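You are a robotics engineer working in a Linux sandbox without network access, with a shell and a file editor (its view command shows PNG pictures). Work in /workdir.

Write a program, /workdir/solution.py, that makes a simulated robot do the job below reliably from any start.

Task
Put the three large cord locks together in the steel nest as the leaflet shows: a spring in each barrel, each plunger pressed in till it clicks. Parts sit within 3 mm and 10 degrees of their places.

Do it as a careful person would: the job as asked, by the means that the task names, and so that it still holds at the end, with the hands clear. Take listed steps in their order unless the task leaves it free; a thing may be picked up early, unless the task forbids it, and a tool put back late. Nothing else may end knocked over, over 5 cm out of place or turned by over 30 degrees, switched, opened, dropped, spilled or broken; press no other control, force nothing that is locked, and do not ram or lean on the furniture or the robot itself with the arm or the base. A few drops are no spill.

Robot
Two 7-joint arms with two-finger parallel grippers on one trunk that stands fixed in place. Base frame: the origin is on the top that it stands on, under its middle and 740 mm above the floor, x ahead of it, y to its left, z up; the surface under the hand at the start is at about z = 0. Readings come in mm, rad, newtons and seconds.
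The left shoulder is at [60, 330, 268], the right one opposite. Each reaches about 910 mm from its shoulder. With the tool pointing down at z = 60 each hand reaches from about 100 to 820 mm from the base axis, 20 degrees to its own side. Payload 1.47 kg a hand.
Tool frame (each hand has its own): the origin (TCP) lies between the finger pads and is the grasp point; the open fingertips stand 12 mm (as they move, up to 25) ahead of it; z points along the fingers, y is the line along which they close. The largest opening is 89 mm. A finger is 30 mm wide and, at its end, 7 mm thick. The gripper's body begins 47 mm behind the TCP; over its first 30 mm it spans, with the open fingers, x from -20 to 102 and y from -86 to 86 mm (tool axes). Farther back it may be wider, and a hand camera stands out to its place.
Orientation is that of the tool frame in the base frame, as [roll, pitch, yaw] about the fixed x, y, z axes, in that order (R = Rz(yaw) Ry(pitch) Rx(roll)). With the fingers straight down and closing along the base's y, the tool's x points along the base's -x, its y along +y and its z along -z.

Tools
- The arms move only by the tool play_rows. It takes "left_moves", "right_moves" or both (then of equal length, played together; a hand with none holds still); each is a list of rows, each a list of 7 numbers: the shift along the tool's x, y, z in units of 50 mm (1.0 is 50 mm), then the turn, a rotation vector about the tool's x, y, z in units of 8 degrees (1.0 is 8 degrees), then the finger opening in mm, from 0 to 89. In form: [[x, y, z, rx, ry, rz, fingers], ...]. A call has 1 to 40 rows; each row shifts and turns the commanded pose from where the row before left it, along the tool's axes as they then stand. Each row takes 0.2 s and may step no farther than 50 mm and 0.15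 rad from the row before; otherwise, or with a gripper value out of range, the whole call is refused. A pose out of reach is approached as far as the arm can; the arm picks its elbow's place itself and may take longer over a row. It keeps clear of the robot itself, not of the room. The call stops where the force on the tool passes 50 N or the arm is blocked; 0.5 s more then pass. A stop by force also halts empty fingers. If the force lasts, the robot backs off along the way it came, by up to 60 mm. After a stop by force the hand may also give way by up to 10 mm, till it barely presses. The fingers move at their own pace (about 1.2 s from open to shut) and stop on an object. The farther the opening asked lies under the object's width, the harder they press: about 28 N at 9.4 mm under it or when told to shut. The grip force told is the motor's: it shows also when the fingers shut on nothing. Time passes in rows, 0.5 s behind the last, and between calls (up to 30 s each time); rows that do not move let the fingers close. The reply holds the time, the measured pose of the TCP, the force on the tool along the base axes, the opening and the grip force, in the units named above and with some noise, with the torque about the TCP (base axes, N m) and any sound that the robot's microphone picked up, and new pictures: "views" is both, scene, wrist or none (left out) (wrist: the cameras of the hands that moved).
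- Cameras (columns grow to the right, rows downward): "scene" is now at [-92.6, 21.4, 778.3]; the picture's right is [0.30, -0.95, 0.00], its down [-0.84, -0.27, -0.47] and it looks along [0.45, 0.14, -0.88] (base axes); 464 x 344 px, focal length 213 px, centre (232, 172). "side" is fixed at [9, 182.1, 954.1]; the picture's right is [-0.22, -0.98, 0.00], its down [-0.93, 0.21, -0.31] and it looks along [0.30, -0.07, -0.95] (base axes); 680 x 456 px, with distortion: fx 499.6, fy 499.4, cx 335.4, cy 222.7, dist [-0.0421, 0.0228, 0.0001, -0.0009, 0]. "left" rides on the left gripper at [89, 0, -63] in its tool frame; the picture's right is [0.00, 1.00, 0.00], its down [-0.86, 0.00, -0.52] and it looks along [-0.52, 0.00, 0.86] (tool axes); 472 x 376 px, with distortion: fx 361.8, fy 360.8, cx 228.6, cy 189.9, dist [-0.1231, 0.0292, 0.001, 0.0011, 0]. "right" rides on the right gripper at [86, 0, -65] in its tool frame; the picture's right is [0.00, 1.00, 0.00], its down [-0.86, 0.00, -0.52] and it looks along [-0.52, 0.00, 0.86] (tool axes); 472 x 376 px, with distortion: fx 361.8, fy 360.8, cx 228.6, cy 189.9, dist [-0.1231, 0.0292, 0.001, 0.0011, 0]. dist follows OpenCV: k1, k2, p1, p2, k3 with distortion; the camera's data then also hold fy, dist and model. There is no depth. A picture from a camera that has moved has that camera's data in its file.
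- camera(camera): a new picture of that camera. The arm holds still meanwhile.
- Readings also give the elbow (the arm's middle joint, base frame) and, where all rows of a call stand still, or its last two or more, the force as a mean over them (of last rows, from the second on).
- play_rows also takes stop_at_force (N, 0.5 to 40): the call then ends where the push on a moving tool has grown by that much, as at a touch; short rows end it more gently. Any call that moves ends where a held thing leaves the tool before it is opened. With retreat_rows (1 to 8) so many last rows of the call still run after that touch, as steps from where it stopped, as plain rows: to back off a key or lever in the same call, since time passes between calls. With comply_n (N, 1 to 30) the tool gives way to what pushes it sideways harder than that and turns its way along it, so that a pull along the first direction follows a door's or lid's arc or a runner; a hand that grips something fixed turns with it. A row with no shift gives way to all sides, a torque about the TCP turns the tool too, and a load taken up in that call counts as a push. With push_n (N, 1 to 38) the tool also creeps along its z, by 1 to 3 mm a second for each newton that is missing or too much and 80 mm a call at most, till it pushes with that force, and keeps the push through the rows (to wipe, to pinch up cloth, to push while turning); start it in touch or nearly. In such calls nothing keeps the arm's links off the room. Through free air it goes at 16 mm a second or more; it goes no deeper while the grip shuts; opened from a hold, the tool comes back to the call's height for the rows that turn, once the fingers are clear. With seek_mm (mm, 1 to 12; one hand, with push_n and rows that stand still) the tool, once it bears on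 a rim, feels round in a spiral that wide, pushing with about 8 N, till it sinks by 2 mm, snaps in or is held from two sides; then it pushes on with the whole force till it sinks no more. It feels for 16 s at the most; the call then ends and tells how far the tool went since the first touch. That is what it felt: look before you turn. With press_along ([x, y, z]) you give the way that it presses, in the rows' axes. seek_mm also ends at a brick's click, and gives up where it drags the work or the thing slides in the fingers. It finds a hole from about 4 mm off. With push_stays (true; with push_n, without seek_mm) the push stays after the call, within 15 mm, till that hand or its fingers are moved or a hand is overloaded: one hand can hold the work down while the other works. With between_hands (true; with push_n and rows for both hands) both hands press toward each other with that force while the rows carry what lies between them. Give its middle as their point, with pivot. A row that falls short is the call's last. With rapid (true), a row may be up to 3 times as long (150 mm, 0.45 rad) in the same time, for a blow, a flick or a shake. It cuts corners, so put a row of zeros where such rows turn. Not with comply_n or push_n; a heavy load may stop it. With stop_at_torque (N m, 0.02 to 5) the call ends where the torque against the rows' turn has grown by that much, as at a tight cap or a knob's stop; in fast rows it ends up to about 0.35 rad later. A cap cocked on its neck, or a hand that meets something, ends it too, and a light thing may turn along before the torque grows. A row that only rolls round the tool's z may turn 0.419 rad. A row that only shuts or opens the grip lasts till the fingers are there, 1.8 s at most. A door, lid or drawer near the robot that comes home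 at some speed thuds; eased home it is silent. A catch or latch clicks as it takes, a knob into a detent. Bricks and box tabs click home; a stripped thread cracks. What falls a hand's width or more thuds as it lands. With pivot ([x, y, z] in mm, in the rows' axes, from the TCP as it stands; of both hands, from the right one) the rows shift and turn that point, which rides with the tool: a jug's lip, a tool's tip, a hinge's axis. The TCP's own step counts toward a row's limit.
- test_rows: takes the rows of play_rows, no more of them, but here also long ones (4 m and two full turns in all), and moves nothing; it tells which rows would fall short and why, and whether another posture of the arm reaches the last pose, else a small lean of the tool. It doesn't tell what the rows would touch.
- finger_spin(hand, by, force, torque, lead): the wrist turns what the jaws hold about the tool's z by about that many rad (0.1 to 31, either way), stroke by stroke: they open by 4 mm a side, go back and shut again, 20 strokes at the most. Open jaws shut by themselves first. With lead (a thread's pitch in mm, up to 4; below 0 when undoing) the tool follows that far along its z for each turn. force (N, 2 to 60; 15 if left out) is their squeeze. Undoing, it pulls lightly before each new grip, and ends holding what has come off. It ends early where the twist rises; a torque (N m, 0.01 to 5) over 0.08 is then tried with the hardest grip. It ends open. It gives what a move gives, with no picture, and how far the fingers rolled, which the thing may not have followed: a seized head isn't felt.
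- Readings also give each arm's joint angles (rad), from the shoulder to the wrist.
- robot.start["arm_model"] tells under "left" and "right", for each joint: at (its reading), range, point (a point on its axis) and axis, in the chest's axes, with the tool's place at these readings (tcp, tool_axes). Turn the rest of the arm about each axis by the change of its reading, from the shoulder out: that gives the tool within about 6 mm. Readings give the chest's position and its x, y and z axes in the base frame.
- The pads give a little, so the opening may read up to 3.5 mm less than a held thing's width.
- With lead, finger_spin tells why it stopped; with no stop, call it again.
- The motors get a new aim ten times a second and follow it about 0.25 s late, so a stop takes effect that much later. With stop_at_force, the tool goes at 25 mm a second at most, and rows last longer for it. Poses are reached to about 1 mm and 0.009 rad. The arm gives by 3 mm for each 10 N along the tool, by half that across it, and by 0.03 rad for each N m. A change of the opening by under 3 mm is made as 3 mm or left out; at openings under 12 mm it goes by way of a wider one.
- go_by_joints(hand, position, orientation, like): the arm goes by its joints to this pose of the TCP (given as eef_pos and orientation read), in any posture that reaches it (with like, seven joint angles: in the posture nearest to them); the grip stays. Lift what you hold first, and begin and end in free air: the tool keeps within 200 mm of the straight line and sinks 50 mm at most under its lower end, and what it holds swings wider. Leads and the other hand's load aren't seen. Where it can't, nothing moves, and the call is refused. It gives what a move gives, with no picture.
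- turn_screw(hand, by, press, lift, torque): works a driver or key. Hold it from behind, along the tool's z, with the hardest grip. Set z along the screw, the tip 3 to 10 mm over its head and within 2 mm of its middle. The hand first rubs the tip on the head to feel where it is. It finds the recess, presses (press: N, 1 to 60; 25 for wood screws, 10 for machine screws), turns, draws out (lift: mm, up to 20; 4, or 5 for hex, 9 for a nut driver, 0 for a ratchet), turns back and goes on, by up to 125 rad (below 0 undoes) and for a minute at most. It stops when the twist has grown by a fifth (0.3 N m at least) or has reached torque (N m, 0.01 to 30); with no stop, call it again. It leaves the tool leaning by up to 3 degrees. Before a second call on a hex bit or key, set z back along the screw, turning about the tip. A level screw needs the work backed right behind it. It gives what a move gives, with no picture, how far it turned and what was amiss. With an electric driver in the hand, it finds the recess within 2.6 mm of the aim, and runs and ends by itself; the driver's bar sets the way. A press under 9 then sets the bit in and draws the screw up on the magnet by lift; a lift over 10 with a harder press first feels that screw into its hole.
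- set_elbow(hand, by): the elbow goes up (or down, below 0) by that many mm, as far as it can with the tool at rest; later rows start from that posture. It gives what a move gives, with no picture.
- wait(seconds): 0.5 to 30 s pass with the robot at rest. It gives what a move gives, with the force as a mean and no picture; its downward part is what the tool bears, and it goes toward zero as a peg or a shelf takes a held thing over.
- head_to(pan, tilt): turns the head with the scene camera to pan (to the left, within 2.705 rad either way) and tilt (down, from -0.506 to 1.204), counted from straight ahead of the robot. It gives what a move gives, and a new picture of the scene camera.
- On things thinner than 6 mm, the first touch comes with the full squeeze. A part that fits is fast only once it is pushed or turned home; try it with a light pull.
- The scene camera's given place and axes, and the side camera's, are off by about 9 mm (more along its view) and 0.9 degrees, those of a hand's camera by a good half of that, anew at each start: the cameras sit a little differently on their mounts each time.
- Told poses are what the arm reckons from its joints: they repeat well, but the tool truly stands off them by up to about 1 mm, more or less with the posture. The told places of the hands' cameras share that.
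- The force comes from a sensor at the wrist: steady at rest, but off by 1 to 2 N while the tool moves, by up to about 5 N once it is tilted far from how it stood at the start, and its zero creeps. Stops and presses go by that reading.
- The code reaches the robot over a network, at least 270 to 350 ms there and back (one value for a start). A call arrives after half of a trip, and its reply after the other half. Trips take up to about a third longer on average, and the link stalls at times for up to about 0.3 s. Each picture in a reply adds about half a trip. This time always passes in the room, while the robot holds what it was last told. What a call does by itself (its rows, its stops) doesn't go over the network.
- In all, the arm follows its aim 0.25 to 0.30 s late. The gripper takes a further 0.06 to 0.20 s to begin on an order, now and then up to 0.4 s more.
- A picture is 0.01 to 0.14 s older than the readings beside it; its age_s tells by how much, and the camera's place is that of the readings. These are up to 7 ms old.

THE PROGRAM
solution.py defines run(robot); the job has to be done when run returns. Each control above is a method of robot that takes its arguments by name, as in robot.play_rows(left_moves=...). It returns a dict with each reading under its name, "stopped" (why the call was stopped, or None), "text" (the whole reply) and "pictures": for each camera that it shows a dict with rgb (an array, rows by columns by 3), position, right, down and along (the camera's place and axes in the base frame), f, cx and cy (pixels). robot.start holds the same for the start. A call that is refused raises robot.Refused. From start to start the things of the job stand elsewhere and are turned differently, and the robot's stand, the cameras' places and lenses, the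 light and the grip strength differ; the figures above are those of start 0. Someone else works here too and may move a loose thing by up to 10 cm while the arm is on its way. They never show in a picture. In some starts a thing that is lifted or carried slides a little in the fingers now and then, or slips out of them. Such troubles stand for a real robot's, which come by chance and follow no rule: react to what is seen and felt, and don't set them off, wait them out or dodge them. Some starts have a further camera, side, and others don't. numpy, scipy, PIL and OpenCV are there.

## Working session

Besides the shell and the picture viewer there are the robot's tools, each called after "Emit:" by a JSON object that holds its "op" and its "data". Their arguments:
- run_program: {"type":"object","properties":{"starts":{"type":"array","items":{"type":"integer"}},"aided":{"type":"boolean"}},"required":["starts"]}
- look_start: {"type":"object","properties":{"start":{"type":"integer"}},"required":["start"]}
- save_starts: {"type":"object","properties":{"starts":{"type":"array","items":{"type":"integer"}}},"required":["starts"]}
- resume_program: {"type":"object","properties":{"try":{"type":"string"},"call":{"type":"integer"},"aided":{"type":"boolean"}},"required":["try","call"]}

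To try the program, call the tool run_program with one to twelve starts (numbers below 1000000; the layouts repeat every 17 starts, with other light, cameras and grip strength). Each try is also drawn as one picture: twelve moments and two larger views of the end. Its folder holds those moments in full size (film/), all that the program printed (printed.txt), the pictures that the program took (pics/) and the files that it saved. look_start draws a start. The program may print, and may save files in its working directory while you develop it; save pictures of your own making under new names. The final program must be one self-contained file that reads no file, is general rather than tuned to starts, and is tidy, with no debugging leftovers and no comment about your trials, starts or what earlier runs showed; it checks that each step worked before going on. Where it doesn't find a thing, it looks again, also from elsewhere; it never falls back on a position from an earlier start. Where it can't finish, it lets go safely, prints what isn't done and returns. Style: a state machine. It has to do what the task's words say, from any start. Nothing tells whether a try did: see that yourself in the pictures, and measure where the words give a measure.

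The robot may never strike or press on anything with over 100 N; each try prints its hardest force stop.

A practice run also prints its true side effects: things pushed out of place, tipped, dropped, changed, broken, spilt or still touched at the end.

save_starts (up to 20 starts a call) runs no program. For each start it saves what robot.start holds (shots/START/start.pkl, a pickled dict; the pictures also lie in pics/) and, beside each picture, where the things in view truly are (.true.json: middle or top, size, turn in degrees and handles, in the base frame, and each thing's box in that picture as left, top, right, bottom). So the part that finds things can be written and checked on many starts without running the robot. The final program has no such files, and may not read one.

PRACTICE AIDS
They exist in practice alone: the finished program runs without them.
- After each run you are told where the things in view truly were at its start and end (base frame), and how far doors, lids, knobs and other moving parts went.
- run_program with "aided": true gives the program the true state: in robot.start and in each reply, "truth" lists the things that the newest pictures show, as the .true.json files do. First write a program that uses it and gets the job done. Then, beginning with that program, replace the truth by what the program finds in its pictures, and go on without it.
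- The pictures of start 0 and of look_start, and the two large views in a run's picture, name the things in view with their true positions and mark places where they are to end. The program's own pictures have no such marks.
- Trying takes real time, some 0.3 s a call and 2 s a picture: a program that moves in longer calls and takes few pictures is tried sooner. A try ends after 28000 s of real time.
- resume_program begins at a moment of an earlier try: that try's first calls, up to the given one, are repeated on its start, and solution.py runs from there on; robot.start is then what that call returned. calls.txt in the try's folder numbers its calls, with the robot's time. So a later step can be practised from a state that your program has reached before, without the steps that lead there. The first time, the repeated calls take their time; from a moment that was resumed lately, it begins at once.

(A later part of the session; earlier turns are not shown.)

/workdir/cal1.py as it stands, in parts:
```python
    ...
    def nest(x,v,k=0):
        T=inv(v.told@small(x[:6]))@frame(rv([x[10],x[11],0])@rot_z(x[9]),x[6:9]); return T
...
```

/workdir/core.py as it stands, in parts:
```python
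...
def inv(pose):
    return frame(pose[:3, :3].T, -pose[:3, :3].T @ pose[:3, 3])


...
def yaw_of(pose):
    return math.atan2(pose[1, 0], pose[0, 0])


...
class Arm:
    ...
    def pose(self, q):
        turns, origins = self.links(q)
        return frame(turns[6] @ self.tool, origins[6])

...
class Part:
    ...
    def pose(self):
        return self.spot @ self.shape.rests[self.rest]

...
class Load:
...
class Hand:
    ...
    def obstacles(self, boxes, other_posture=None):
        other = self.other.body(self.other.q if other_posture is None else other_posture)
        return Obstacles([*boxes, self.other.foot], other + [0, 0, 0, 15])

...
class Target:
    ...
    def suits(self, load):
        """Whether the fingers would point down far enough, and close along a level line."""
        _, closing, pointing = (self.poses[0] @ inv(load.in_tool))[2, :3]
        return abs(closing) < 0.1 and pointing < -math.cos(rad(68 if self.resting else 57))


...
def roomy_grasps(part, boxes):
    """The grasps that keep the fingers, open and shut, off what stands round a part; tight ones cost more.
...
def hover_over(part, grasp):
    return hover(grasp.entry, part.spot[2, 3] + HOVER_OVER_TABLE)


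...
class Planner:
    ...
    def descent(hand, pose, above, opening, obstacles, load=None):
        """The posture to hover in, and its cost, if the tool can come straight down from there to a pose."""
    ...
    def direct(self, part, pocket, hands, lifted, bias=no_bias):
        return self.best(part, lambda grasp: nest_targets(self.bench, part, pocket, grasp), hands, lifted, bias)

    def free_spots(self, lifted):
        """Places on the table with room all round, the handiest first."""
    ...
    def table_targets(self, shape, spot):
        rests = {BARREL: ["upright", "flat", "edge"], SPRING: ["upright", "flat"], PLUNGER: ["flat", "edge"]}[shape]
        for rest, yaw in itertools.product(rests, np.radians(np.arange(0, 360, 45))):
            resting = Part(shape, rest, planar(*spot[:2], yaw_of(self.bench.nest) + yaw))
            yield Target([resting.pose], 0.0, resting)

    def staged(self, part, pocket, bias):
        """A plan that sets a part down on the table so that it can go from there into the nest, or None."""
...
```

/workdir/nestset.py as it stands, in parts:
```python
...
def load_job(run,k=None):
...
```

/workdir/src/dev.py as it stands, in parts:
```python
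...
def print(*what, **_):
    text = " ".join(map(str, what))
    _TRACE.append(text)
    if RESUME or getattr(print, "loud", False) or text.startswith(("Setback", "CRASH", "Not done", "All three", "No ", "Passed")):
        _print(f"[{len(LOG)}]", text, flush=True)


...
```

```bash
cd /workdir && cat src/60_hand.py src/65_measure.py; cat src/dev.py src/h8.py; cat nestset.py
```

```text
# ---------------------------------------------------------------- moving a hand

LINK_MARGIN, PALM_MARGIN, TRAVEL_MARGIN = 14.0, 4.0, 10.0
TRAVEL_FLOOR = Box(np.eye(4), centred(4000), centred(4000), (-500, 38), 0)
BALL = 1.1 * unit(np.array([p for p in itertools.product((-1, 0, 1), repeat=3) if any(p)], float))


def tool_spheres(opening, load=None):
    """Spheres round the gripper, and round the part that it holds, in the tool frame."""
    spheres = [PALM_SPHERES + [0, 0, 0, PALM_MARGIN], finger_spheres(round(opening, 1))]
    if load:
        along = np.outer([0.2, 0.5, 0.8], UP) * load.shape.height
        spheres.append(np.c_[apply(load.in_tool, along), np.full(3, load.shape.length / 2 + 1)])
    return np.vstack(spheres)


def raised(pose, height):
    return shift(z=height) @ pose


@dataclass
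class Load:
    shape: Shape
    in_tool: np.ndarray
    width: float


class Hand:
    """One arm with its gripper and camera. `readings` is shared by both hands and always holds the newest."""

    def __init__(self, robot, side, readings):
        self.robot, self.side, self.readings = robot, side, readings
        self.arm = Arm(robot.start, side)
        self.aim, self.grip, self.load = self.pose, FULL_OPENING, None
        self.mount = inv(self.pose) @ View(robot.start["pictures"][side]).told
        self.correction, self.calibrated = np.eye(4), False
        self.other = self.rest_posture = None
        self.idle_force, self.clicks = np.zeros(3), 0
        self.balked = np.zeros((0, 7))    # postures at or before which the arm was stopped
        self.foot = Box(shift(*self.arm.shoulder[:2]), centred(110), centred(110), (0, 230), 15)

    @property
    def pose(self):
        turn = Rotation.from_euler("xyz", self.readings[self.side + "_orientation"]).as_matrix()
        return frame(turn, self.readings[self.side + "_eef_pos"])

    @property
    def q(self):
        return np.array(self.readings[self.side + "_joint angles"])

    @property
    def opening(self):
        return float(np.clip(self.readings[self.side + "_gripper_width"], 0, FULL_OPENING))

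    @property
    def force(self):
        return np.array(self.readings[self.side + "_force"])

    @property
    def spheres(self):
        return tool_spheres(self.opening, self.load)

    def body(self, q):
        """Spheres round the whole arm in a posture, in the base frame."""
        fingers = [(0, y * (self.opening / 2 + 12), z, 30) for y in (-1, 1) for z in (0, -45)]
        return np.column_stack(self.arm.spheres(q, np.vstack([PALM_SPHERES, fingers])))

    # ---- commands

    def call(self, control, **arguments):
        try:
            reply = getattr(self.robot, control)(**arguments)
        except self.robot.Refused as refusal:
            raise Setback(f"{control} was refused: {refusal}") from refusal
        self.readings.update(reply)
        self.clicks += any(word in str(reply.get("heard")) for word in ("snap", "click"))
        return reply

    def glide(self, goal, step=35.0, **options):
        """Move the tool along a straight line, `step` mm a row; gives the reply."""
        start = self.aim
        distance, angle = gap_between(start, goal)
        count = max(1, math.ceil(max(distance / step, angle / 0.12)))
        poses = [between(start, goal, k / count) for k in range(count + 1)]
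        moves = [inv(a) @ b for a, b in zip(poses, poses[1:])]
        rows = [np.r_[move[:3, 3] / 50, to_rotvec(move[:3, :3]) / rad(8), self.grip].tolist() for move in moves]
        for first in range(0, count, 40):
            reply = self.call("play_rows", **{self.side + "_moves": rows[first:first + 40]}, **options)
            self.aim = poses[min(first + 40, count)]
            if reply["stopped"]:
                share = (self.pose - start)[:3, 3] @ (goal - start)[:3, 3] / max(distance, 1e-3) ** 2
                self.aim = between(start, goal, np.clip(share, 0, 1))
                if gap_between(self.pose, self.aim)[0] > 3:
                    self.aim = self.pose
                break
        return reply

    def move(self, goal, step=35.0):
        """A glide through free air, which has to arrive."""
        reply = self.glide(goal, step)
        self.check_arrival(goal, reply["stopped"])

    def feel(self, goal, force, step):
        """Glide until the tool meets something; tells whether it did."""
        stopped = self.glide(goal, step, stop_at_force=force)["stopped"]
        if not stopped and self.load:
            self.check_load()
        return bool(stopped)

    def ease_down(self, goal, beyond):
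        """Lower the load to a pose or `beyond` it, following a chamfer that it meets; gives how far short it ends."""
        short = math.inf
        for _ in range(5):
            blocked = self.feel(raised(goal, -beyond), 3, 1.2)
            self.check_load()
            before, short = short, self.pose[2, 3] - goal[2, 3]
            print("insert", blocked, (self.pose - goal)[:3, 3], self.force)  # DEBUG
            if not blocked or not 1.2 < short < before - 0.3:
                break
            stop = self.aim
            self.glide(raised(stop, -3))
            aside = shift(*np.clip(0.4 * (self.force - self.idle_force)[:2], -1, 1))
            print("   leaned", (self.pose - goal)[:3, 3], self.force - self.idle_force)  # DEBUG
            goal = aside @ goal
            self.glide(aside @ raised(stop, self.pose[2, 3] - stop[2, 3] + 0.5))
        return short

    def lean(self, depth, spot):
        """Bear down by so much more, steering against the arm's sideways give; gives the reply."""
        aside = 0.5 * (spot - self.pose[:2, 3]) + 0.12 * (self.force - self.idle_force)[:2]
        return self.glide(shift(*np.clip(aside, -1, 1), -depth) @ self.aim)

    def check_arrival(self, goal, stopped):
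        distance, angle = gap_between(self.pose, goal)
        if stopped or distance > 4 or angle > 0.05:
            self.call("wait", seconds=0.5)
            self.aim = self.pose
            self.check_load()
            raise Setback(f"the {self.side} hand did not arrive: {stopped or 'it fell short'}")

    def has_lost_load(self):
        return self.load is not None and self.opening < self.load.width - 4.5

    def check_load(self):
        if self.has_lost_load():
            raise Setback(f"the {self.load.shape.name} has slipped out")

    def set_fingers(self, opening):
        if opening != self.grip:
            self.grip = float(opening)
            self.glide(self.aim)

    def swing(self, q):
        """Go to a posture by the joints; tells whether the robot agreed to."""
        goal = self.arm.pose(q)
        try:
            reply = self.call("go_by_joints", hand=self.side, position=goal[:3, 3].tolist(), like=q.tolist(),
                              orientation=Rotation.from_matrix(goal[:3, :3]).as_euler("xyz").tolist())
        except Setback:
            return False
        if reply["stopped"] and not self.has_lost_load():
            self.balked = np.vstack([self.balked, self.q, q])
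        self.aim = goal
        self.check_arrival(goal, reply["stopped"])
        return True

    def look(self):
        view = View(self.call("camera", camera=self.side)["pictures"][self.side], self)
        arms = np.vstack([self.other.body(self.other.q), self.body(self.q)[:13]])
        view.robot_solids = [s[:3] + s[3] * BALL for s in arms] + [box.corners for box in TRUNK]
        view.robot_solids += [apply(shift(*hand.arm.shoulder[:2]), solid) for hand in (self, self.other) for solid in ARM_FOOT]
        if self.load:
            view.load_solids = self.load.shape.at(view.tool @ self.load.in_tool)
        return view

    # ---- planning

    def obstacles(self, boxes, other_posture=None):
        other = self.other.body(self.other.q if other_posture is None else other_posture)
        return Obstacles([*boxes, self.other.foot], other + [0, 0, 0, 15])

    def room_to_balked(self, q):
        """A made-up gap that keeps plans away from the postures where the arm has met something."""
        return 100 * (np.abs(q[..., None, :] - self.balked).max(-1).min(-1, initial=9) - 0.2)

    def link_room(self, q, obstacles):
        """The room that postures leave round the arm's links, and between the gripper and its own arm."""
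        centres, radii = self.arm.spheres(q, np.vstack([PALM_SPHERES, (0, 0, -10, 45)]))
        links = len(LINK_SPHERES)
        room = obstacles.room(centres[..., 2:links, :], radii[2:links] + LINK_MARGIN)
        to_self = norm(centres[..., links:, None, :] - centres[..., None, :15, :]) - radii[links:, None] - radii[:15]
        to_foot = Obstacles([self.foot]).room(centres[..., 13:, :], radii[13:])
        return np.min([room, to_foot, to_self.min((-1, -2)) - 8, self.room_to_balked(q)], 0)

    def posture_for(self, poses, obstacles):
        """The best posture at the first pose from which the arm can glide through the others, and its cost."""
        q, swivel = self.arm.postures(poses[0])
        cost = self.arm.awkwardness(q, swivel) + 0.15 * np.abs(q - self.q).max(1, initial=0)
        order = np.argsort(cost)[:120]
        q, cost = q[order], cost[order]
        room = self.link_room(q, obstacles) if len(q) else cost
        cost = np.where(room > 0, cost + 0.02 * np.maximum(25 - room, 0), np.inf)
        for _ in range(3):
            if not np.isfinite(cost).any():
                break
            best = cost.argmin()
            if self.can_glide(q[best], poses[1:], obstacles):
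                return q[best], cost[best]
            cost[np.abs(q - q[best]).max(1) < 0.25] = np.inf
        return None, np.inf

    def can_glide(self, q, poses, obstacles):
        for pose in poses:
            path = self.arm.follow(q, pose)
            if path is None or abs(path[-1, 6]) > 2.85 or path[:, 5].min() < 0.1 or self.link_room(path, obstacles).min() < 0:
                return False
            q = path[-1]
        return True

    def can_swing(self, a, b, obstacles, for_tool):
        """Whether the straight line between two postures is free; ends that lie near things may be left and met."""
        span = np.abs(b - a).max()
        share = np.linspace(0, 1, 3 + int(span / 0.04))
        path = a + share[:, None] * (b - a)
        centres, radii = self.arm.spheres(path, self.spheres)
        links = len(LINK_SPHERES)
        for room, margin in ((for_tool.room(centres[:, links:], radii[links:]), TRAVEL_MARGIN),
                             (self.link_room(path, obstacles), 0)):
            ease = np.minimum(room[0] + 25 * span * share, room[-1] + 25 * span * (1 - share))
            if (room < np.minimum(margin, ease - 2)).any():
                return False
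        return True

    def swing_in_parts(self, goal, depth=0):
        """Swing along the straight line in joints, in pieces so short that the tool's way bends little.

        A piece that the robot refuses is halved as well, and glided once it is short.
        """
        start = self.q
        places = self.arm.links(start + np.linspace(0, 1, 11)[:, None] * (goal - start))[1][:, 6]
        bend = norm(places - np.linspace(places[0], places[-1], 11)).max()
        sag = min(places[0, 2], places[-1, 2]) - places[:, 2].min()
        if bend < 110 and sag < 25 and self.swing(goal):
            return
        if depth < 5 and np.abs(goal - start).max() > 0.4:
            self.swing_in_parts((start + goal) / 2, depth + 1)
            self.swing_in_parts(goal, depth + 1)
        else:
            self.move(self.arm.pose(goal))

    def travel(self, goal, boxes):
        """Go to a posture, by way of others where the direct way is not free."""
        start = self.q
        if np.abs(goal - start).max() < 0.02:
            return
        obstacles, for_tool = self.obstacles(boxes), self.obstacles([*boxes, TRAVEL_FLOOR])
        chance, middle = np.random.default_rng(0), (start + goal) / 2
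        back = np.eye(7)[1] * -self.arm.sign[1]
        routes = [[], *([middle + lift * back] for lift in (0.12, 0.25, 0.45)),
                  *([start + lift * back, goal + lift * back] for lift in (0.15, 0.3, 0.5, 0.7))]
        for spread in np.linspace(0.1, 0.8, 150):
            stray = chance.normal(0, spread, 7) * [1, 0.5, 0.6, 0.7, 0.6, 0.7, 0.5] + 0.5 * spread * back
            routes += [[middle + stray], [start + stray, goal + stray]]
        for route in routes:
            if route:
                centres, radii = self.arm.spheres(np.array(route), self.spheres)
                room = np.minimum(for_tool.room(centres[:, len(LINK_SPHERES):], radii[len(LINK_SPHERES):]) - TRAVEL_MARGIN,
                                  self.link_room(np.array(route), obstacles))
                if room.min() < 0 or self.arm.room_to_limits(np.array(route)).min() < 0.15:
                    continue
            stops = [start, *route, goal]
            if all(self.can_swing(a, b, obstacles, for_tool) for a, b in zip(stops, stops[1:])):
                for stop in stops[1:]:
                    self.swing_in_parts(stop)
                return
        raise Setback(f"no free way for the {self.side} arm")

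    def viewing_pose(self, point, distance, yaw, tilt):
        """The tool's pose with the camera aimed at a point, `tilt` away from straight down."""
        axis = self.mount[:3, 2]
        turn = tool_turn(yaw, math.atan2(-axis[0], axis[2]) - tilt)
        return frame(turn, point - turn @ (self.mount[:3, 3] + distance * axis))


def tool_room(pose, spheres, obstacles):
    return obstacles.room(apply(pose, spheres[:, :3]), spheres[:, 3])


# ---------------------------------------------------------------- close measurements

def calibrate(hand, views, nest):
    """Find how the camera truly sits, from the outlines of the fingers and of the nest; gives the nest's pose."""
    sights = []
    for k, view in enumerate(views):
        own = 10 + 4 * k

        def fingers(x, view=view, own=own):
            return [apply(inv(hand.mount @ twist(x)), solid) for solid in finger_solids(view.opening + x[own])]

        def roots(x, view=view):
            return [apply(inv(hand.mount @ twist(x)), corners((-25, 25), (-90, 90), (-50, tip_reach(view.opening) - 34)))]

        def top(x, view=view, own=own):
            pose = shift(*x[own + 1:own + 4]) @ nest @ planar(*x[6:10])
            return [apply(inv(view.told @ twist(x)) @ pose, NEST_RIM)]

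        sights += [Sight(view, CUE_DARK, fingers, roots), Sight(view, CUE_STEEL, top, fingers)]
    spread = np.r_[(4,) * 3, (0.01,) * 3, 8, 8, 0.03, 1, (0.3, 0.4, 0.4, 0.4) * len(views)]
    x = fit(sights, np.zeros(len(spread)), spread, (24, 18, 12, 8, 5, 3, 2, 1.5))
    if min(sight.match for sight in sights) < 0.5:
        raise Setback(f"the {hand.side} camera could not be aligned")
    hand.correction, hand.calibrated = twist(x), True
    return nest @ planar(*x[6:10])


def measure_nest(view, bench):
    """Refresh the nest's pose from a close picture: each posture of an arm sees it a little differently."""
    to_camera = inv(view.pose) @ bench.nest
    hidden = [apply(inv(view.pose), s) for s in bench.covers(view)]
    sight = Sight(view, CUE_STEEL, lambda x: [apply(to_camera @ planar(*x), NEST_RIM)], lambda x: hidden)
    x = fit([sight], np.zeros(4), (0.7, 0.7, 0.004, 0.4), (6, 4, 2, 1.5))
    if sight.hits > 50 and sight.match > 0.5:
        bench.nest = bench.nest @ planar(*x)


def measure_load(view, load, behind):
    """How the held part sits in the fingers, where it may have slid or swung, and how much of its outline was found."""
    pinch = shift(z=tip_reach(load.width) - FINGER_ROUNDING)
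    down = unit(view.tool[2, :3] * [-1, 0, -1])

    def attempt(slide, swing):
        def in_tool(x):
            return pinch @ twist(x + np.r_[slide * down, 0, swing, 0]) @ inv(pinch) @ load.in_tool

        sights = part_sights(view, load.shape, lambda x: view.tool @ in_tool(x), 6, view.finger_solids(), behind)
        x = fit(sights, np.zeros(6), (0.5, 0.1, 0.5, 0.004, 0.015, 0.008), (6, 4, 2, 1.5))
        return in_tool(x), sum(sight.hits for sight in sights) / max(sum(sight.marks for sight in sights), 20)

    in_tool, match = attempt(0, 0)
    if match < 0.5:
        rivals = itertools.starmap(attempt, itertools.product((-2, 0, 2, 4, 6), (-0.3, -0.15, 0, 0.15, 0.3)))
        rival = max(rivals, key=lambda result: result[1])
        if rival[1] > 0.75:
            return rival
    return in_tool, match


def measure_seat(view, bench, pocket, shape):
    """How far above its place a part in the nest shows, and the share of its outline that was found."""
    pose = bench.nest @ bench.stacks[pocket][shape]
    rim = (NEST_TOP if shape is BARREL else MOUTH) - POCKET_FLOOR
    sunk = apply(bench.pocket(pocket), prism((21, 16, 0), (21, 16, rim)))
    others = [solid for solid in bench.dark_solids() if norm((solid.mean(0) - pose[:3, 3])[:2]) > 5]
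    sights = part_sights(view, shape, lambda x: pose @ twist(x), 6, view.finger_solids(), [sunk, *others])
    x = fit(sights, np.zeros(6), (0.3, 0.3, 3, 0.004, 0.004, 0.03), (8, 5, 3, 2, 1.5))
    return x[2], sum(sight.hits for sight in sights) / max(sum(sight.marks for sight in sights), 15)


RING_SEEN = 0.04


def find_ring(view, bench, pocket, floor=POCKET_FLOOR):
    """How clearly the top coil of a spring shows in a pocket, and where it is from the pocket's middle."""
    top = bench.pocket(pocket, floor + SPRING.height - 0.8)
    points = grid(top, 13, 0.25, 0)
    x, y, _ = np.moveaxis(apply(inv(top), points), 2, 0)
    radius, heading = np.hypot(x, y), np.arctan2(y, x)

    def ringness(image, most):
        plan, ridges = view.sample(image, points), []
        for middle in np.radians(np.arange(0, 360, 45)):
            sector = np.abs(wrap(heading - middle)) < rad(22.5)
            inside, coil, outside = (cv2.filter2D(plan, -1, band / band.sum())
                                     for band in (sector & (np.abs(radius - r) < 0.4) for r in (1.8, 3.4, 5.0)))
            ridges.append(coil - (inside + outside) / 2)
        return np.mean(np.clip(ridges, -most, most), 0) * (np.abs(x / 7.5) ** 2.5 + np.abs(y / 4.7) ** 2.5 < 1)

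    tint, light = ringness(view.tint, 0.1), ringness(np.log(view.rgb[..., 1] + 12), 1.0)
    best = np.unravel_index(np.where(tint > 0.7 * tint.max(), light, -1).argmax(), tint.shape)
    return tint.max(), np.array([x[best], y[best], 0])


# ================= development only
import pickle, time, os, traceback, io
_run = run
LOG, SNAPS = [], {}
RESUME = None    # (run folder, call)
HOOK = None      # an experiment to run in place of the resumed state


class Recorder:
    def __init__(self, robot):
        self._robot, self.start, self.Refused = robot, robot.start, robot.Refused

    def __getattr__(self, name):
        def call(**arguments):
            try:
                reply = getattr(self._robot, name)(**arguments)
            except self.Refused as refusal:
                LOG.append((name, arguments, str(refusal)))
                raise
            LOG.append((name, arguments, reply))
            if reply.get("stopped") and "changed by as much" not in reply["stopped"]:
                print(f"   [call {len(LOG)} stopped: {reply['stopped']}]")
            if reply.get("heard"):
                print(f"   [call {len(LOG)} heard: {reply['heard']}]")
            return reply
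        return call


class _Saver(pickle.Pickler):
    def persistent_id(self, obj):
        if isinstance(obj, Recorder):
            return "@robot"
        if isinstance(obj, Shape):
            return obj.name.upper()
        if isinstance(obj, type) and globals().get(obj.__name__) is obj and obj.__module__ == Job.__module__:
            return obj.__name__
        if isinstance(obj, np.ndarray) and obj.ndim == 3 and obj.shape[0] > 100:
            return "@none"


def _load(data, robot):
    loader = pickle.Unpickler(io.BytesIO(data))
    loader.persistent_load = lambda key: {"@robot": robot, "@none": None}[key] if key[0] == "@" else globals()[key]
    return loader.load()


def _trace(name):
    inner = getattr(Job, name)

    def state(self):
        plan = self.plan
        buffer = io.BytesIO()
        _Saver(buffer).dump(self)
        SNAPS.setdefault(len(LOG), (name, buffer.getvalue()))
        what = (f" {plan.hand.side} {plan.part} cost {plan.cost:.1f}/{plan.grasp.cost:.1f} tilt {np.degrees(np.arccos(-plan.grasp.pose[2, 2])):.0f}"
                f"{' STAGED' * bool(plan.target.resting)} pocket {self.pocket}") if name == "approach" else ""
        if name != "choose":
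            print(f"== {name} call {len(LOG)} t={self.hands[0].readings['time_s']:.0f}{what}", flush=True)
        following = inner(self)
        if name == "survey":
            print("   loose:", "; ".join(map(str, self.bench.loose)), "puzzles", np.round(self.bench.puzzles).tolist())
        return following
    state.__name__ = name
    setattr(Job, name, state)


for _name in ("locate survey choose approach take carry set_down insert check_seat check_spring press search recover look_round "
              "leave_in_place sweep size_up_pocket reach_in centre_spring tip_out put_away withdraw").split():
    if hasattr(Job, _name):
        _trace(_name)


_print = print
_TRACE = []


def print(*what, **_):
    text = " ".join(map(str, what))
    _TRACE.append(text)
    if RESUME or getattr(print, "loud", False) or text.startswith(("Setback", "CRASH", "Not done", "All three", "No ", "Passed")):
        _print(f"[{len(LOG)}]", text, flush=True)


def run(robot):
    print.loud = getattr(robot, "replay", False) is True
    np.set_printoptions(precision=2, suppress=True, linewidth=160)
    recorder, start = Recorder(robot), robot.start
    try:
        if RESUME:
            folder = "/workdir/runs/" + RESUME[0]
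            start, old = pickle.load(open(folder + "/log.pkl", "rb"))
            LOG.extend(old[:RESUME[1]])
            name, data = pickle.load(open(folder + "/snaps.pkl", "rb"))[RESUME[1]]
            job = _load(data, recorder)
            if HOOK:
                name = HOOK(job)
            if name:
                job.locate = getattr(job, name)
                job.run()
        else:
            _run(recorder)
    except Exception:
        print("CRASH", traceback.format_exc())
    finally:
        if getattr(robot, "replay", False) is not True:
            pickle.dump((start, LOG), open("log.pkl", "wb"))
            open("trace.txt", "w").write("\n".join(_TRACE) + "\n")
            pickle.dump(SNAPS, open("snaps.pkl", "wb"))


Box.light = True
_pick = Job.pick
def pick(self):
    if self.wanted is SPRING and not getattr(self, "bores_seen", False):
        self.bores_seen = True
        for pocket in (0, 2):
            view = self.look_at(self.bench.pocket(pocket, MOUTH)[:3, 3], 165, (0, 6), [self.active], opening=60)
            print("empty bore", pocket, len(LOG))
    return _pick(self)
Job.pick = pick
"""Loads (job, view, truth) samples of pictures with a spring lying on the nest."""
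import sys,pickle,glob,io,numpy as np,importlib.util,os
spec=importlib.util.spec_from_file_location('sol',os.environ.get('SRC','core.py')); S=importlib.util.module_from_spec(spec); sys.modules['sol']=S; spec.loader.exec_module(S)
np.set_printoptions(precision=2,suppress=True,linewidth=200)
def load_job(run,k=None):
    snaps=pickle.load(open(run+'/snaps.pkl','rb'))
    k=k or min(k for k,(n,d) in snaps.items() if n in('choose','clear_pocket'))
    class U(pickle.Unpickler):
        def find_class(s,m,n): return getattr(S,n) if not m.startswith(('numpy','builtins','scipy','copyreg','_')) else super().find_class(m,n)
        def persistent_load(s,key): return None if key[0]=='@' else getattr(S,key)
    job=U(io.BytesIO(snaps[k][1])).load()
    for r in job.bench.racks: r.light=True
    return job
def view_of(job,log,i):
    n,a,r=log[i-1]
    h=job.hands[a['camera']=='right']
    for n2,a2,r2 in log[:i]:
        if not isinstance(r2,str): h.readings.update(r2)
    return S.View(r['pictures'][a['camera']],h)
def samples(runs=('029_start1','030_start1','030_start14','030_start31','030_start48','031_start1','031_start18','031_start31','032_start1')):
    for run in runs:
        start,log=pickle.load(open(f'runs/{run}/log.pkl','rb'))
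        job=load_job('runs/'+('016_start1' if run.startswith('029') else run))
        i=max(k+1 for k,(n,a,r) in enumerate(log) if n=='camera')
        v=view_of(job,log,i)
        yield run,job,v,[t for t in (log[i-1][2].get('truth') or []) if 'spring' in t['name'] and t['tilt']>45]
def all_samples():
    yield from samples()
    for run,calls in (('033_start1',(75,90,91,137,143,144,170,173)),('033_start14',(70,74,77,87,92,96,99))):
        start,log=pickle.load(open(f'runs/{run}/log.pkl','rb'))
        snaps=pickle.load(open(f'runs/{run}/snaps.pkl','rb'))
        for c in calls:
            if log[c-1][0]!='camera': continue
            job=load_job('runs/'+run,max(k for k in snaps if k<=c))
            v=view_of(job,log,c)
            tr=[t for t in log[c-1][2]['truth'] if 'spring' in t['name'] and t['tilt']>45]
            if tr: yield f'{run} {c}',job,v,tr
```

```bash
cd /workdir && grep -n "" runs/038_start118/trace.txt | sed -n '/slipped/,$p' | cut -c1-170 | head -60; ls -la runs/038_start118 runs/038_start106 runs/038_start104
```

```text
12:Setback in insert: the barrel has slipped out
13:== recover call 34 t=68
14:== leave_in_place call 34 t=68
15:== check_seat call 37 t=71
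16:seat -0.2 0.93
17:== approach call 38 t=71 left barrel (upright) at (440, -5) cost 0.6/0.0 tilt 0 pocket 1
18:== take call 42 t=79
19:grip 14.9 0.0 [ 0.13 -0.06  0.27] [-0.5 -0.1  0.3]
20:== carry call 46 t=87
21:load 0.9 [0.24 0.14 0.28] [-0.2   0.18  0.08] 14.9
22:nest [ 0.   -0.88  0.09]
23:== insert call 48 t=90
24:insert False [-0.11 -0.64 -0.49] [-0.1 -0.3  1.4]
25:== leave_in_place call 50 t=97
26:== check_seat call 53 t=101
27:seat -0.2 0.89
28:== approach call 54 t=101 right barrel (upright) at (207, -250) cost 2.7/1.2 tilt 32 pocket 2
29:== take call 60 t=114
30:grip 14.9 0.0 [-0.54  0.42 -0.77] [-0.1  0.5  0.1]
31:== carry call 64 t=122
32:load 0.51 [-0.   -0.02  0.03] [ 0.02 -0.07  0.03] 14.9
33:nest [-0.1   0.51  0.08]
34:== insert call 66 t=125
35:insert True [ 0.06 -0.19  8.07] [ 1.3  0.2 -0.4]
36:   leaned [-0.24  0.01  5.87] [ 2.9 -0.5  1.1]
37:insert True [-0.84 -0.19 -0.23] [0.6 0.4 0. ]
38:== leave_in_place call 71 t=135
39:== check_seat call 74 t=140
40:seat -1.0 0.76
41:empty bore 0 78
42:empty bore 2 80
43:== approach call 80 t=148 right spring (upright) at (370, -175) cost 0.2/0.0 tilt 0 pocket 0
44:== take call 83 t=152
45:grip 8.1 0.0 [-0.13  0.1   0.66] [ 0.2 -0.1  0.4]
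46:== carry call 87 t=161
47:nest [-0.   -0.26  0.14]
48:== insert call 89 t=163
49:insert False [ 0.05 -0.26 -0.01] [-0.2 -0.2  0.3]
50:== leave_in_place call 91 t=168
51:== check_spring call 94 t=171
52:bore (np.float32(0.069580816), array([ 6.  , -1.75,  0.  ]))
53:== approach call 97 t=175 right spring (upright) at (382, -260) cost 0.5/0.0 tilt 0 pocket 1
54:== take call 100 t=180
55:grip 7.8 0.0 [0.25 0.36 0.76] [ 0.  -0.1  0.5]
56:== carry call 104 t=189
57:nest [ 0.33 -0.86 -0.35]
58:== insert call 106 t=191
59:insert False [-0.07 -0.18 -0.16] [ 0.1 -0.2  0.4]
60:== leave_in_place call 108 t=196
61:== check_spring call 111 t=200
62:bore (np.float32(0.08645416), array([0., 0., 0.]))
63:== approach call 114 t=204 right spring (upright) at (321, -529) cost 0.4/0.0 tilt 0 pocket 2
64:== take call 117 t=210
65:grip 7.8 0.0 [ 0.06 -0.4   0.26] [-0.2  0.   0.3]
66:== carry call 121 t=219
67:nest [0.84 0.16 0.48]
68:== insert call 123 t=221
69:insert False [ 0.12  0.03 -0.45] [-0.2 -0.2  0.3]
70:== leave_in_place call 125 t=226
71:== check_spring call 128 t=230
runs/038_start104:
total 66204
drwxr-xr-x  2 agent agent     4096 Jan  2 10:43 .
drwxr-xr-x 78 agent agent     4096 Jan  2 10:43 ..
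-rw-r--r--  1 agent agent     7471 Jan  1  1970 calls.txt
-rw-r--r--  1 agent agent  1253266 Jan  1  1970 film.png
-rw-r--r--  1 agent agent 33011285 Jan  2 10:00 log.pkl
-rw-r--r--  1 agent agent      479 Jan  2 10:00 printed.txt
-rw-r--r--  1 agent agent 33370438 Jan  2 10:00 snaps.pkl
-rw-r--r--  1 agent agent   122652 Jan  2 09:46 solution.py
-rw-r--r--  1 agent agent     7807 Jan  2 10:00 trace.txt

runs/038_start106:
total 53324
drwxr-xr-x  2 agent agent     4096 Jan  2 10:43 .
drwxr-xr-x 78 agent agent     4096 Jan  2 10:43 ..
-rw-r--r--  1 agent agent     4355 Jan  1  1970 calls.txt
-rw-r--r--  1 agent agent  1256218 Jan  1  1970 film.png
-rw-r--r--  1 agent agent 29764302 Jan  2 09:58 log.pkl
-rw-r--r--  1 agent agent      530 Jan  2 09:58 printed.txt
-rw-r--r--  1 agent agent 23427884 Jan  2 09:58 snaps.pkl
-rw-r--r--  1 agent agent   122652 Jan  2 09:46 solution.py
-rw-r--r--  1 agent agent     4906 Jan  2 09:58 trace.txt

runs/038_start118:
total 78784
drwxr-xr-x  2 agent agent     4096 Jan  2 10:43 .
drwxr-xr-x 78 agent agent     4096 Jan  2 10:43 ..
-rw-r--r--  1 agent agent     9786 Jan  1  1970 calls.txt
-rw-r--r--  1 agent agent  1310923 Jan  1  1970 film.png
-rw-r--r--  1 agent agent 39140653 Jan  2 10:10 log.pkl
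-rw-r--r--  1 agent agent      354 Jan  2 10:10 printed.txt
-rw-r--r--  1 agent agent 40060255 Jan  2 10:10 snaps.pkl
-rw-r--r--  1 agent agent   122652 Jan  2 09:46 solution.py
-rw-r--r--  1 agent agent     6759 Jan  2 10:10 trace.txt
```

```bash
cd /workdir && cat > t42.py <<'E'
from nestset import *
import time
snaps=pickle.load(open('runs/038_start118/snaps.pkl','rb'))
print([(k,n) for k,(n,d) in snaps.items() if 200<k<260])
for k in [k for k,(n,d) in snaps.items() if 200<k<260 and n=='choose'][:4]:
    job=load_job('runs/038_start118',k)
    print(k,[str(p)+f' {p.seen_from:.0f}' for p in job.bench.loose], job.bench.nest[:3,3])
E
python3 t42.py; cat src/40_find.py | sed -n 1,110p
```

```text
[(203, 'take'), (209, 'carry'), (213, 'insert'), (215, 'leave_in_place'), (218, 'check_seat'), (219, 'choose'), (229, 'choose'), (232, 'choose'), (241, 'look_round'), (244, 'choose'), (246, 'choose'), (252, 'look_round'), (255, 'choose'), (257, 'choose')]
219 ['barrel (upright) at (191, -35) 311'] [ 308.44 -225.51    0.4 ]
229 ['barrel (upright) at (191, -35) 311'] [ 308.04 -225.59    0.68]
232 ['plunger (inverted) at (191, -35) 188'] [ 308.04 -225.59    0.68]
244 ['barrel (upright) at (191, -44) 336'] [ 308.04 -225.59    0.68]
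# ---------------------------------------------------------------- finding things

CLOSE_LOOK = 260.0    # from this near, a part's openings show


def ramp(values, middle, width):
    return np.clip((values - middle) / width, -1, 1)


def grid(origin, reach, step, z):
    """Points on a level square round a pose: rows run along its y and columns along its x."""
    x, y = np.meshgrid(*[np.arange(-reach, reach + 0.1, step)] * 2)
    return apply(origin, np.dstack([x, y, np.full_like(x, z)]))


def greyness(view):
    """+1 for steel or paper, -1 for wood and 0 where the robot hides the table."""
    grey = ramp(view.tones[..., 0] - 1.5 * view.tones[..., 1], 0.5, 0.3)
    return grey * ~view.mask(view.robot_solids + view.finger_solids(), 3 if view.hand else 1)


def coil_gap(view, place):
    """A disc as wide in the picture as the gaps between the coils of a spring near a place."""
    size = 1 + 2 * round(1.3 * view.focal[0] / norm(place - view.pose[:3, 3]))
    return cv2.getStructuringElement(cv2.MORPH_ELLIPSE, (size, size))


def solid_coils(tint, gap):
    return cv2.morphologyEx(cv2.GaussianBlur(tint, (0, 0), 0.8), cv2.MORPH_CLOSE, gap)


def coil_evidence(view, steel, place):
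    """+1 where a spring shows within a mask of steel, and -1 elsewhere. Glare is tinted too, but it is smooth."""
    gap, green = coil_gap(view, place), view.rgb[..., 1] + 12
    plain = steel & (view.rgb.max(2) < 245)
    level = np.median(view.tint[plain if plain.any() else steel])
    grain = 5 / cv2.blur(green, (9, 9))
    tinted = ramp(solid_coils(np.where(steel, view.tint, level), gap), level + 0.04 + grain, 0.02)
    return np.minimum(tinted, ramp(cv2.dilate(green, gap) / cv2.erode(green, gap), 1.1, 0.02))


def find_oblong(views, origin, reach, step, z, inner, outer, yaws):
    """The best places for a grey oblong (x and y ranges) that has wood round it as far as `outer`, with scores."""
    points = grid(origin, reach, step, z)
    layers = np.array([view.sample(greyness(view), points) for view in views])
    plan = (layers.sum(0) / np.maximum((layers != 0).sum(0), 1)).astype(np.float32)
    best, best_yaw = np.full(plan.shape, -1.0), np.zeros(plan.shape)
    for yaw in yaws:
        x, y, _ = np.moveaxis(grid(planar(0, 0, -yaw), step * math.ceil(np.abs(outer).max() / step + 4), step, 0), 2, 0)
        inside, near = ((x > xs[0]) & (x < xs[1]) & (y > ys[0]) & (y < ys[1]) for xs, ys in (inner, outer))
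        ring = near & ~inside
        score = cv2.filter2D(plan, -1, (inside / inside.sum() - ring / ring.sum()) / 2, borderType=cv2.BORDER_CONSTANT)
        best_yaw[score > best] = yaw
        best = np.maximum(best, score)
    found = []
    for _ in range(3):
        cell = np.unravel_index(best.argmax(), best.shape)
        found.append((best[cell], planar(*points[cell][:2], yaw_of(origin) + best_yaw[cell])))
        best[norm(points - points[cell]) < 80] = -1
    return found


def find_nest(views, origin, reach, step):
    """Likely poses of the nest, each with its y pointing away from the robot."""
    inner, outer = ((centred(NEST_LENGTH + more), centred(NEST_WIDTH + more)) for more in (0, 36))
    found = find_oblong(views, origin, reach, step, NEST_TOP, inner, outer, np.radians(np.arange(0, 180, 4)))
    return [(score, pose if pose[:3, 1] @ pose[:3, 3] > 0 else pose @ planar(0, 0, np.pi)) for score, pose in found]


def table_extent(views, nest):
    """How far the wood is seen to reach from the nest: to the left, to the right and to the back."""
    step, reach = 10, 1100
    points = grid(nest, reach, step, 0)
    wood, other = (np.sum([sign * view.sample(greyness(view), points) > 0.6 for view in views], 0) for sign in (-1, 1))
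    _, labels, stats, _ = cv2.connectedComponentsWithStats(
        cv2.morphologyEx((wood > other).astype(np.uint8), cv2.MORPH_OPEN, np.ones((3, 3), np.uint8)))
    middle = reach // step
    table = np.isin(labels, [k for k in np.unique(labels[middle - 35:middle + 35, middle - 45:middle + 45]) if k])
    columns, rows = (np.nonzero(table.sum(axis) >= 6)[0] * step - reach for axis in (0, 1))
    return columns.min(), columns.max(), rows.max()


def find_leaflet(views, nest):
    """The pose of the leaflet's front foot behind the nest, or None."""
    inner, outer = (centred(LEAFLET_WIDTH), (0, 20)), (centred(LEAFLET_WIDTH + 120), (-20, 20))
    score, rough = find_oblong(views, nest @ shift(y=170), 450, 3, 0, inner, outer, np.radians(np.arange(-30, 31, 2)))[0]
    return fit_leaflet(views, rough, (15, 5, 0.04)) if score > 0.45 else None


def fit_leaflet(views, rough, spread):
    """The leaflet's pose with its front foot laid on the pictures' edges, if enough of them show."""
    panel = corners(centred(LEAFLET_WIDTH), [0], [0, 60]) @ rot_x(-LEAFLET_LEAN).T
    sights = [Sight(view, CUE_STEEL, lambda x, view=view: [apply(inv(view.pose) @ rough @ planar(*x), panel)],
                    lambda x, view=view: [apply(inv(view.pose), solid) for solid in view.finger_solids()])
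              for view in views]
    fine = fit(sights, np.zeros(3), spread, (12, 8, 4, 2))
    return rough @ planar(*fine) if sum(sight.hits for sight in sights) > 50 else rough


def fit_rack(view, rack, brown, blockers):
    """A rack's box with its sides laid on the picture's edges, if enough of them show."""
    to_camera, (length, width, height) = inv(view.pose), rack.half

    def box(x):
        return Box(rack.pose @ planar(0, 0, x[4]), (-length - x[0], length + x[1]), (-width - x[2], width + x[3]),
                   (-height, height), 0.6, light=True)

    hidden = [apply(to_camera, solid) for solid in blockers]
    sight = Sight(view, 60 * brown, lambda x: [apply(to_camera, box(x).corners)], lambda x: hidden)
    x = fit([sight], np.zeros(5), (2, 2, 2, 2, 0.01), (10, 6, 3, 2))
```

```bash
cd /workdir && cat > t42.py <<'E'
from nestset import *
import time
job=load_job('runs/038_start118',232)
P=job.planner; part=job.bench.loose[0]
print(part, part.pose)
boxes=job.bench.boxes(without=part)
gs=list(S.roomy_grasps(part,boxes)); print(len(gs), 'grasps', sorted({(round(np.degrees(np.arccos(-g.pose[2,2]))),round(g.width,1)) for g in gs}))
for g in gs:
    for h in job.hands:
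        obs=h.obstacles(boxes,h.other.rest_posture)
        c=P.descent(h,g.entry,S.hover_over(part,g),g.opening,obs)[1]
        if np.isfinite(c): print(h.side, round(np.degrees(np.arccos(-g.pose[2,2]))), round(g.width,1), round(g.cost,1), round(c,1))
spots=P.free_spots(part); print(np.round(spots))
for t in P.table_targets(part.shape,spots[0]):
    on=P.direct(t.resting,2,job.hands,part)
    n=sum(t.suits(S.Load(part.shape,S.inv(g.pose)@part.pose,g.width)) for g in gs)
    print(t.resting, round(np.degrees(S.yaw_of(t.resting.spot))), on and round(on.cost,1), n)
t=time.time(); print(P.staged(part,2,S.no_bias), time.time()-t)
E
python3 t42.py; sed -n 110,200p src/40_find.py
```

```text
plunger (inverted) at (191, -35) [[  0.27   0.96   0.   191.25]
 [  0.96  -0.27  -0.   -34.85]
 [  0.     0.    -1.    30.45]
 [  0.     0.     0.     1.  ]]
82 grasps [(0, np.float64(8.4)), (0, np.float64(11.6)), (15, np.float64(8.4)), (15, np.float64(11.6)), (20, np.float64(8.4)), (20, np.float64(11.6)), (30, np.float64(8.4)), (30, np.float64(11.6)), (32, np.float64(8.4)), (32, np.float64(11.6)), (45, np.float64(8.4)), (45, np.float64(11.6))]
left 0 8.4 0.0 0.4
right 0 8.4 0.0 1.1
left 0 8.4 0.1 0.2
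right 0 8.4 0.1 1.1
left 0 8.4 0.1 0.3
right 0 8.4 0.1 1.1
left 0 8.4 0.4 0.2
right 0 8.4 0.4 1.1
left 0 8.4 0.4 0.2
right 0 8.4 0.4 1.1
left 0 8.4 0.6 0.2
right 0 8.4 0.6 1.1
left 0 8.4 0.6 0.2
right 0 8.4 0.6 1.1
left 0 8.4 0.9 0.2
right 0 8.4 0.9 1.1
left 0 8.4 0.9 0.2
right 0 8.4 0.9 1.1
left 0 8.4 1.5 0.2
right 0 8.4 1.5 1.1
left 0 8.4 1.5 0.2
right 0 8.4 1.5 1.1
left 0 8.4 3.0 0.2
right 0 8.4 3.0 1.1
left 0 8.4 3.0 0.2
right 0 8.4 3.0 1.1
left 20 8.4 0.9 0.5
right 20 8.4 0.9 1.4
left 20 8.4 0.9 0.2
right 20 8.4 0.9 1.4
left 32 8.4 1.3 0.6
right 32 8.4 1.3 1.4
right 32 8.4 1.3 1.8
left 45 8.4 2.0 0.8
right 45 8.4 2.0 1.3
right 45 8.4 2.0 2.2
left 15 8.4 0.5 0.3
right 15 8.4 0.5 1.4
left 15 8.4 0.5 0.2
right 15 8.4 0.5 1.0
left 32 8.4 1.2 0.6
right 32 8.4 1.2 1.4
right 32 8.4 1.2 1.8
left 30 8.4 2.5 0.6
right 30 8.4 2.5 1.4
right 30 8.4 2.5 1.8
left 0 8.4 0.0 0.7
right 0 8.4 0.0 0.3
left 0 8.4 0.1 0.7
right 0 8.4 0.1 0.3
left 0 8.4 0.1 0.6
right 0 8.4 0.1 0.3
left 0 8.4 0.4 0.6
right 0 8.4 0.4 0.3
left 0 8.4 0.4 0.6
right 0 8.4 0.4 0.4
left 0 8.4 0.6 0.6
right 0 8.4 0.6 0.3
left 0 8.4 0.6 0.6
right 0 8.4 0.6 0.4
left 0 8.4 0.9 0.6
right 0 8.4 0.9 0.3
left 0 8.4 0.9 0.6
right 0 8.4 0.9 0.4
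left 0 8.4 1.5 0.6
right 0 8.4 1.5 0.3
left 0 8.4 1.5 0.6
right 0 8.4 1.5 0.4
left 0 8.4 3.0 0.6
right 0 8.4 3.0 0.3
left 0 8.4 3.0 0.6
right 0 8.4 3.0 0.4
left 20 8.4 0.9 0.8
right 20 8.4 0.9 0.9
left 20 8.4 0.9 0.8
right 20 8.4 0.9 0.3
right 32 8.4 1.3 1.4
left 32 8.4 1.3 0.8
right 32 8.4 1.3 0.3
right 45 8.4 2.0 2.1
left 45 8.4 2.0 0.9
right 45 8.4 2.0 0.3
left 15 8.4 0.5 0.7
right 15 8.4 0.5 0.7
left 15 8.4 0.5 0.7
right 15 8.4 0.5 0.3
right 32 8.4 1.2 1.4
left 32 8.4 1.2 0.8
right 32 8.4 1.2 0.3
right 30 8.4 2.5 1.3
left 30 8.4 2.5 0.8
right 30 8.4 2.5 0.3
left 0 11.6 2.0 0.7
right 0 11.6 2.0 0.6
left 0 11.6 2.1 0.4
right 0 11.6 2.1 0.6
left 0 11.6 2.1 0.4
right 0 11.6 2.1 0.6
left 0 11.6 2.4 0.4
right 0 11.6 2.4 0.6
left 0 11.6 2.4 0.4
right 0 11.6 2.4 0.6
left 0 11.6 2.6 0.4
right 0 11.6 2.6 0.6
left 0 11.6 2.6 0.4
right 0 11.6 2.6 0.6
left 0 11.6 2.9 0.4
right 0 11.6 2.9 0.6
left 0 11.6 2.9 0.4
right 0 11.6 2.9 0.6
left 0 11.6 3.5 0.4
right 0 11.6 3.5 0.6
left 0 11.6 3.5 0.4
right 0 11.6 3.5 0.6
left 0 11.6 5.0 0.4
right 0 11.6 5.0 0.6
left 0 11.6 5.0 0.4
right 0 11.6 5.0 0.6
left 20 11.6 2.9 0.8
right 20 11.6 2.9 1.0
left 20 11.6 2.9 0.4
right 20 11.6 2.9 0.5
left 32 11.6 3.3 0.3
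right 32 11.6 3.3 0.5
left 15 11.6 2.5 0.5
right 15 11.6 2.5 0.7
left 15 11.6 2.5 0.4
right 15 11.6 2.5 0.5
left 32 11.6 3.2 0.3
right 32 11.6 3.2 0.5
left 30 11.6 4.5 0.3
right 30 11.6 4.5 0.5
left 0 11.6 2.4 0.2
right 0 11.6 2.4 0.1
left 0 11.6 2.6 0.2
right 0 11.6 2.6 0.1
left 0 11.6 2.9 0.2
right 0 11.6 2.9 0.1
left 0 11.6 3.5 0.2
right 0 11.6 3.5 0.1
left 0 11.6 5.0 0.2
right 0 11.6 5.0 0.1
left 20 11.6 2.9 0.2
right 20 11.6 2.9 0.1
left 32 11.6 3.3 0.2
right 32 11.6 3.3 0.1
left 45 11.6 4.0 0.2
right 45 11.6 4.0 0.2
left 15 11.6 2.5 0.2
right 15 11.6 2.5 0.1
left 32 11.6 3.2 0.2
right 32 11.6 3.2 0.1
left 30 11.6 4.5 0.2
right 30 11.6 4.5 0.1
[[ 218. -225.   11.]
 [ 218. -135.   11.]
 [ 368. -226.   11.]
 [ 218. -315.   11.]
 [ 128. -225.   11.]
 [ 368. -136.   11.]]
plunger (flat) at (218, -225) -90 2.0 7
plunger (flat) at (218, -225) -45 None 7
plunger (flat) at (218, -225) 0 None 7
plunger (flat) at (218, -225) 45 None 7
plunger (flat) at (218, -225) 90 1.8 7
plunger (flat) at (218, -225) 135 None 7
plunger (flat) at (218, -225) 180 None 7
plunger (flat) at (218, -225) -135 None 7
plunger (edge) at (218, -225) -90 1.9 6
plunger (edge) at (218, -225) -45 2.5 6
plunger (edge) at (218, -225) 0 None 6
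plunger (edge) at (218, -225) 45 3.3 6
plunger (edge) at (218, -225) 90 1.8 6
plunger (edge) at (218, -225) 135 3.3 6
plunger (edge) at (218, -225) 180 None 6
plunger (edge) at (218, -225) -135 None 6
None 7.381560325622559
    x = fit([sight], np.zeros(5), (2, 2, 2, 2, 0.01), (10, 6, 3, 2))
    return box(x) if sight.hits > 40 and sight.match > 0.5 else rack


def part_sights(view, shape, pose, parameters, blockers, behind=(), cue=None):
    """A part's outline and then those of its openings that face the camera; `pose` maps parameters to its pose.

    The outline is left out where it runs in front of the solids `behind`, against which it would show badly.
    """
    to_camera = inv(view.pose)
    hidden, dark = ([apply(to_camera, solid) for solid in solids] for solids in (blockers, behind))
    sights = [Sight(view, shape.cue if cue is None else cue, lambda x: shape.at(to_camera @ pose(x)), lambda x: hidden + dark)]
    eye = apply(inv(pose(np.zeros(parameters))), view.pose[:3, 3])
    rims = [rim for rim, facing in shape.openings if unit(eye - rim.mean(0)) @ facing > 0.3]
    if rims and norm(eye) < CLOSE_LOOK:
        sights.append(Sight(view, CUE_HOLLOW, lambda x: [apply(to_camera @ pose(x), rim) for rim in rims],
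                            lambda x: hidden, weight=2.0, contrast=6.0))
    return sights


def settle(view, part, blockers):
    """Lay a resting part's outlines on the picture's edges; gives the part and how much of each was found."""
    rest = part.shape.rests[part.rest]
    cue = 200 * solid_coils(view.tint, coil_gap(view, part.middle)) if part.shape is SPRING and part.spot[2, 3] > 0 else None
    sights = part_sights(view, part.shape, lambda x: part.spot @ planar(*x) @ rest, 3, blockers, cue=cue)
    distance = norm(view.pose[:3, 3] - part.middle)
    wide = 1.5 + 400 / distance
    x = fit(sights, np.zeros(3), (3, 3, 0.3), (wide, 0.7 * wide, 2, 1.5))
    return replace(part, spot=part.spot @ planar(*x), seen_from=distance), [sight.match for sight in sights]


def right_way_round(view, barrel, blockers):
    """A barrel's outline is the same from both ends; its openings tell which end is the mouth."""
    if barrel.lying:
        other = replace(barrel, spot=barrel.spot @ planar(0, 0, np.pi))
    else:
        other = replace(barrel, rest="inverted")
    (first, found), (second, rival) = settle(view, barrel, blockers), settle(view, other, blockers)
    return second if sum(rival[1:]) > sum(found[1:]) + 0.15 * (not barrel.lying) else first


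def guesses(shapes, close):
    """The ways that such parts may rest, with weights for the usual ones. Rare ones count only from close by."""
    weights = {BARREL: {"upright": 1.0, "flat": 0.95, "edge": 0.95}, SPRING: {"upright": 1.0, "flat": 0.93},
               PLUNGER: {"flat": 1.0, "edge": 0.95, "inverted": 0.88, "upright": 0.85}}
    for shape in shapes:
        for rest, weight in weights[shape].items():
            if weight < 0.9 and not close:
                continue
            span = 360 if shape is PLUNGER and rest in ("flat", "edge") else 180
            for yaw in range(0, 1 if (shape, rest) == (SPRING, "upright") else span, 15):
                yield shape, rest, rad(yaw), weight


def identify(view, evidence, blob, shapes, floor, blockers):
    """The resting part that best explains a blob. Evidence is +1 on parts, -1 on bare table and 0 where hidden."""
    rows, columns = np.nonzero(blob)
    centre, slack = np.array([columns.mean(), rows.mean()]), 4 + int(0.3 * max(np.ptp(rows), np.ptp(columns)))
    pad = 200 + slack
    padded = np.pad(evidence * ((evidence < 0) | blob), pad).astype(np.float32)
    best = {}
    for shape, rest, yaw, weight in guesses(shapes, norm(view.on_level(centre, 7) - view.pose[:3, 3]) < CLOSE_LOOK):
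        level = Part(shape, rest, shift(z=floor)).middle[2]
        part = Part(shape, rest, planar(*view.on_level(centre, level)[:2], yaw, floor))
        mask = view.mask(part.solids).astype(np.uint8)
        x, y, w, h = cv2.boundingRect(mask)
        if w:
            window = padded[y + 200:y + h + pad + slack, x + 200:x + w + pad + slack]
            scores = cv2.matchTemplate(window, mask[y:y + h, x:x + w].astype(np.float32), cv2.TM_CCORR)
            _, score, _, offset = cv2.minMaxLoc(scores)
            if score * weight > best.get((shape, rest), (0,))[0]:
                spot = planar(*view.on_level(centre + offset - slack, level)[:2], yaw, floor)
                best[shape, rest] = score * weight, weight, replace(part, spot=spot)
    top, results = max((score for score, _, _ in best.values()), default=0), []
    for score, weight, part in best.values():
        if score > 0.8 * top:
            part, (match, *_) = settle(view, part, blockers)
            cover = padded[pad:-pad, pad:-pad][view.mask(part.solids)]
            hits, misses = cover.clip(0, 1).sum(), -cover.clip(-1, 0).sum()
            results.append((weight * (hits / (evidence[blob].sum() + misses) + 0.3 * match),
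                            hits / max(hits + misses, 1), (hits + misses) / max(len(cover), 1), part))
    _, filled, visible, part = max(results, key=lambda result: result[0], default=(0, 0, 0, None))
    if part and part.shape is BARREL and part.seen_from < CLOSE_LOOK:
        part = right_way_round(view, part, blockers)
    return filled, visible, part
```

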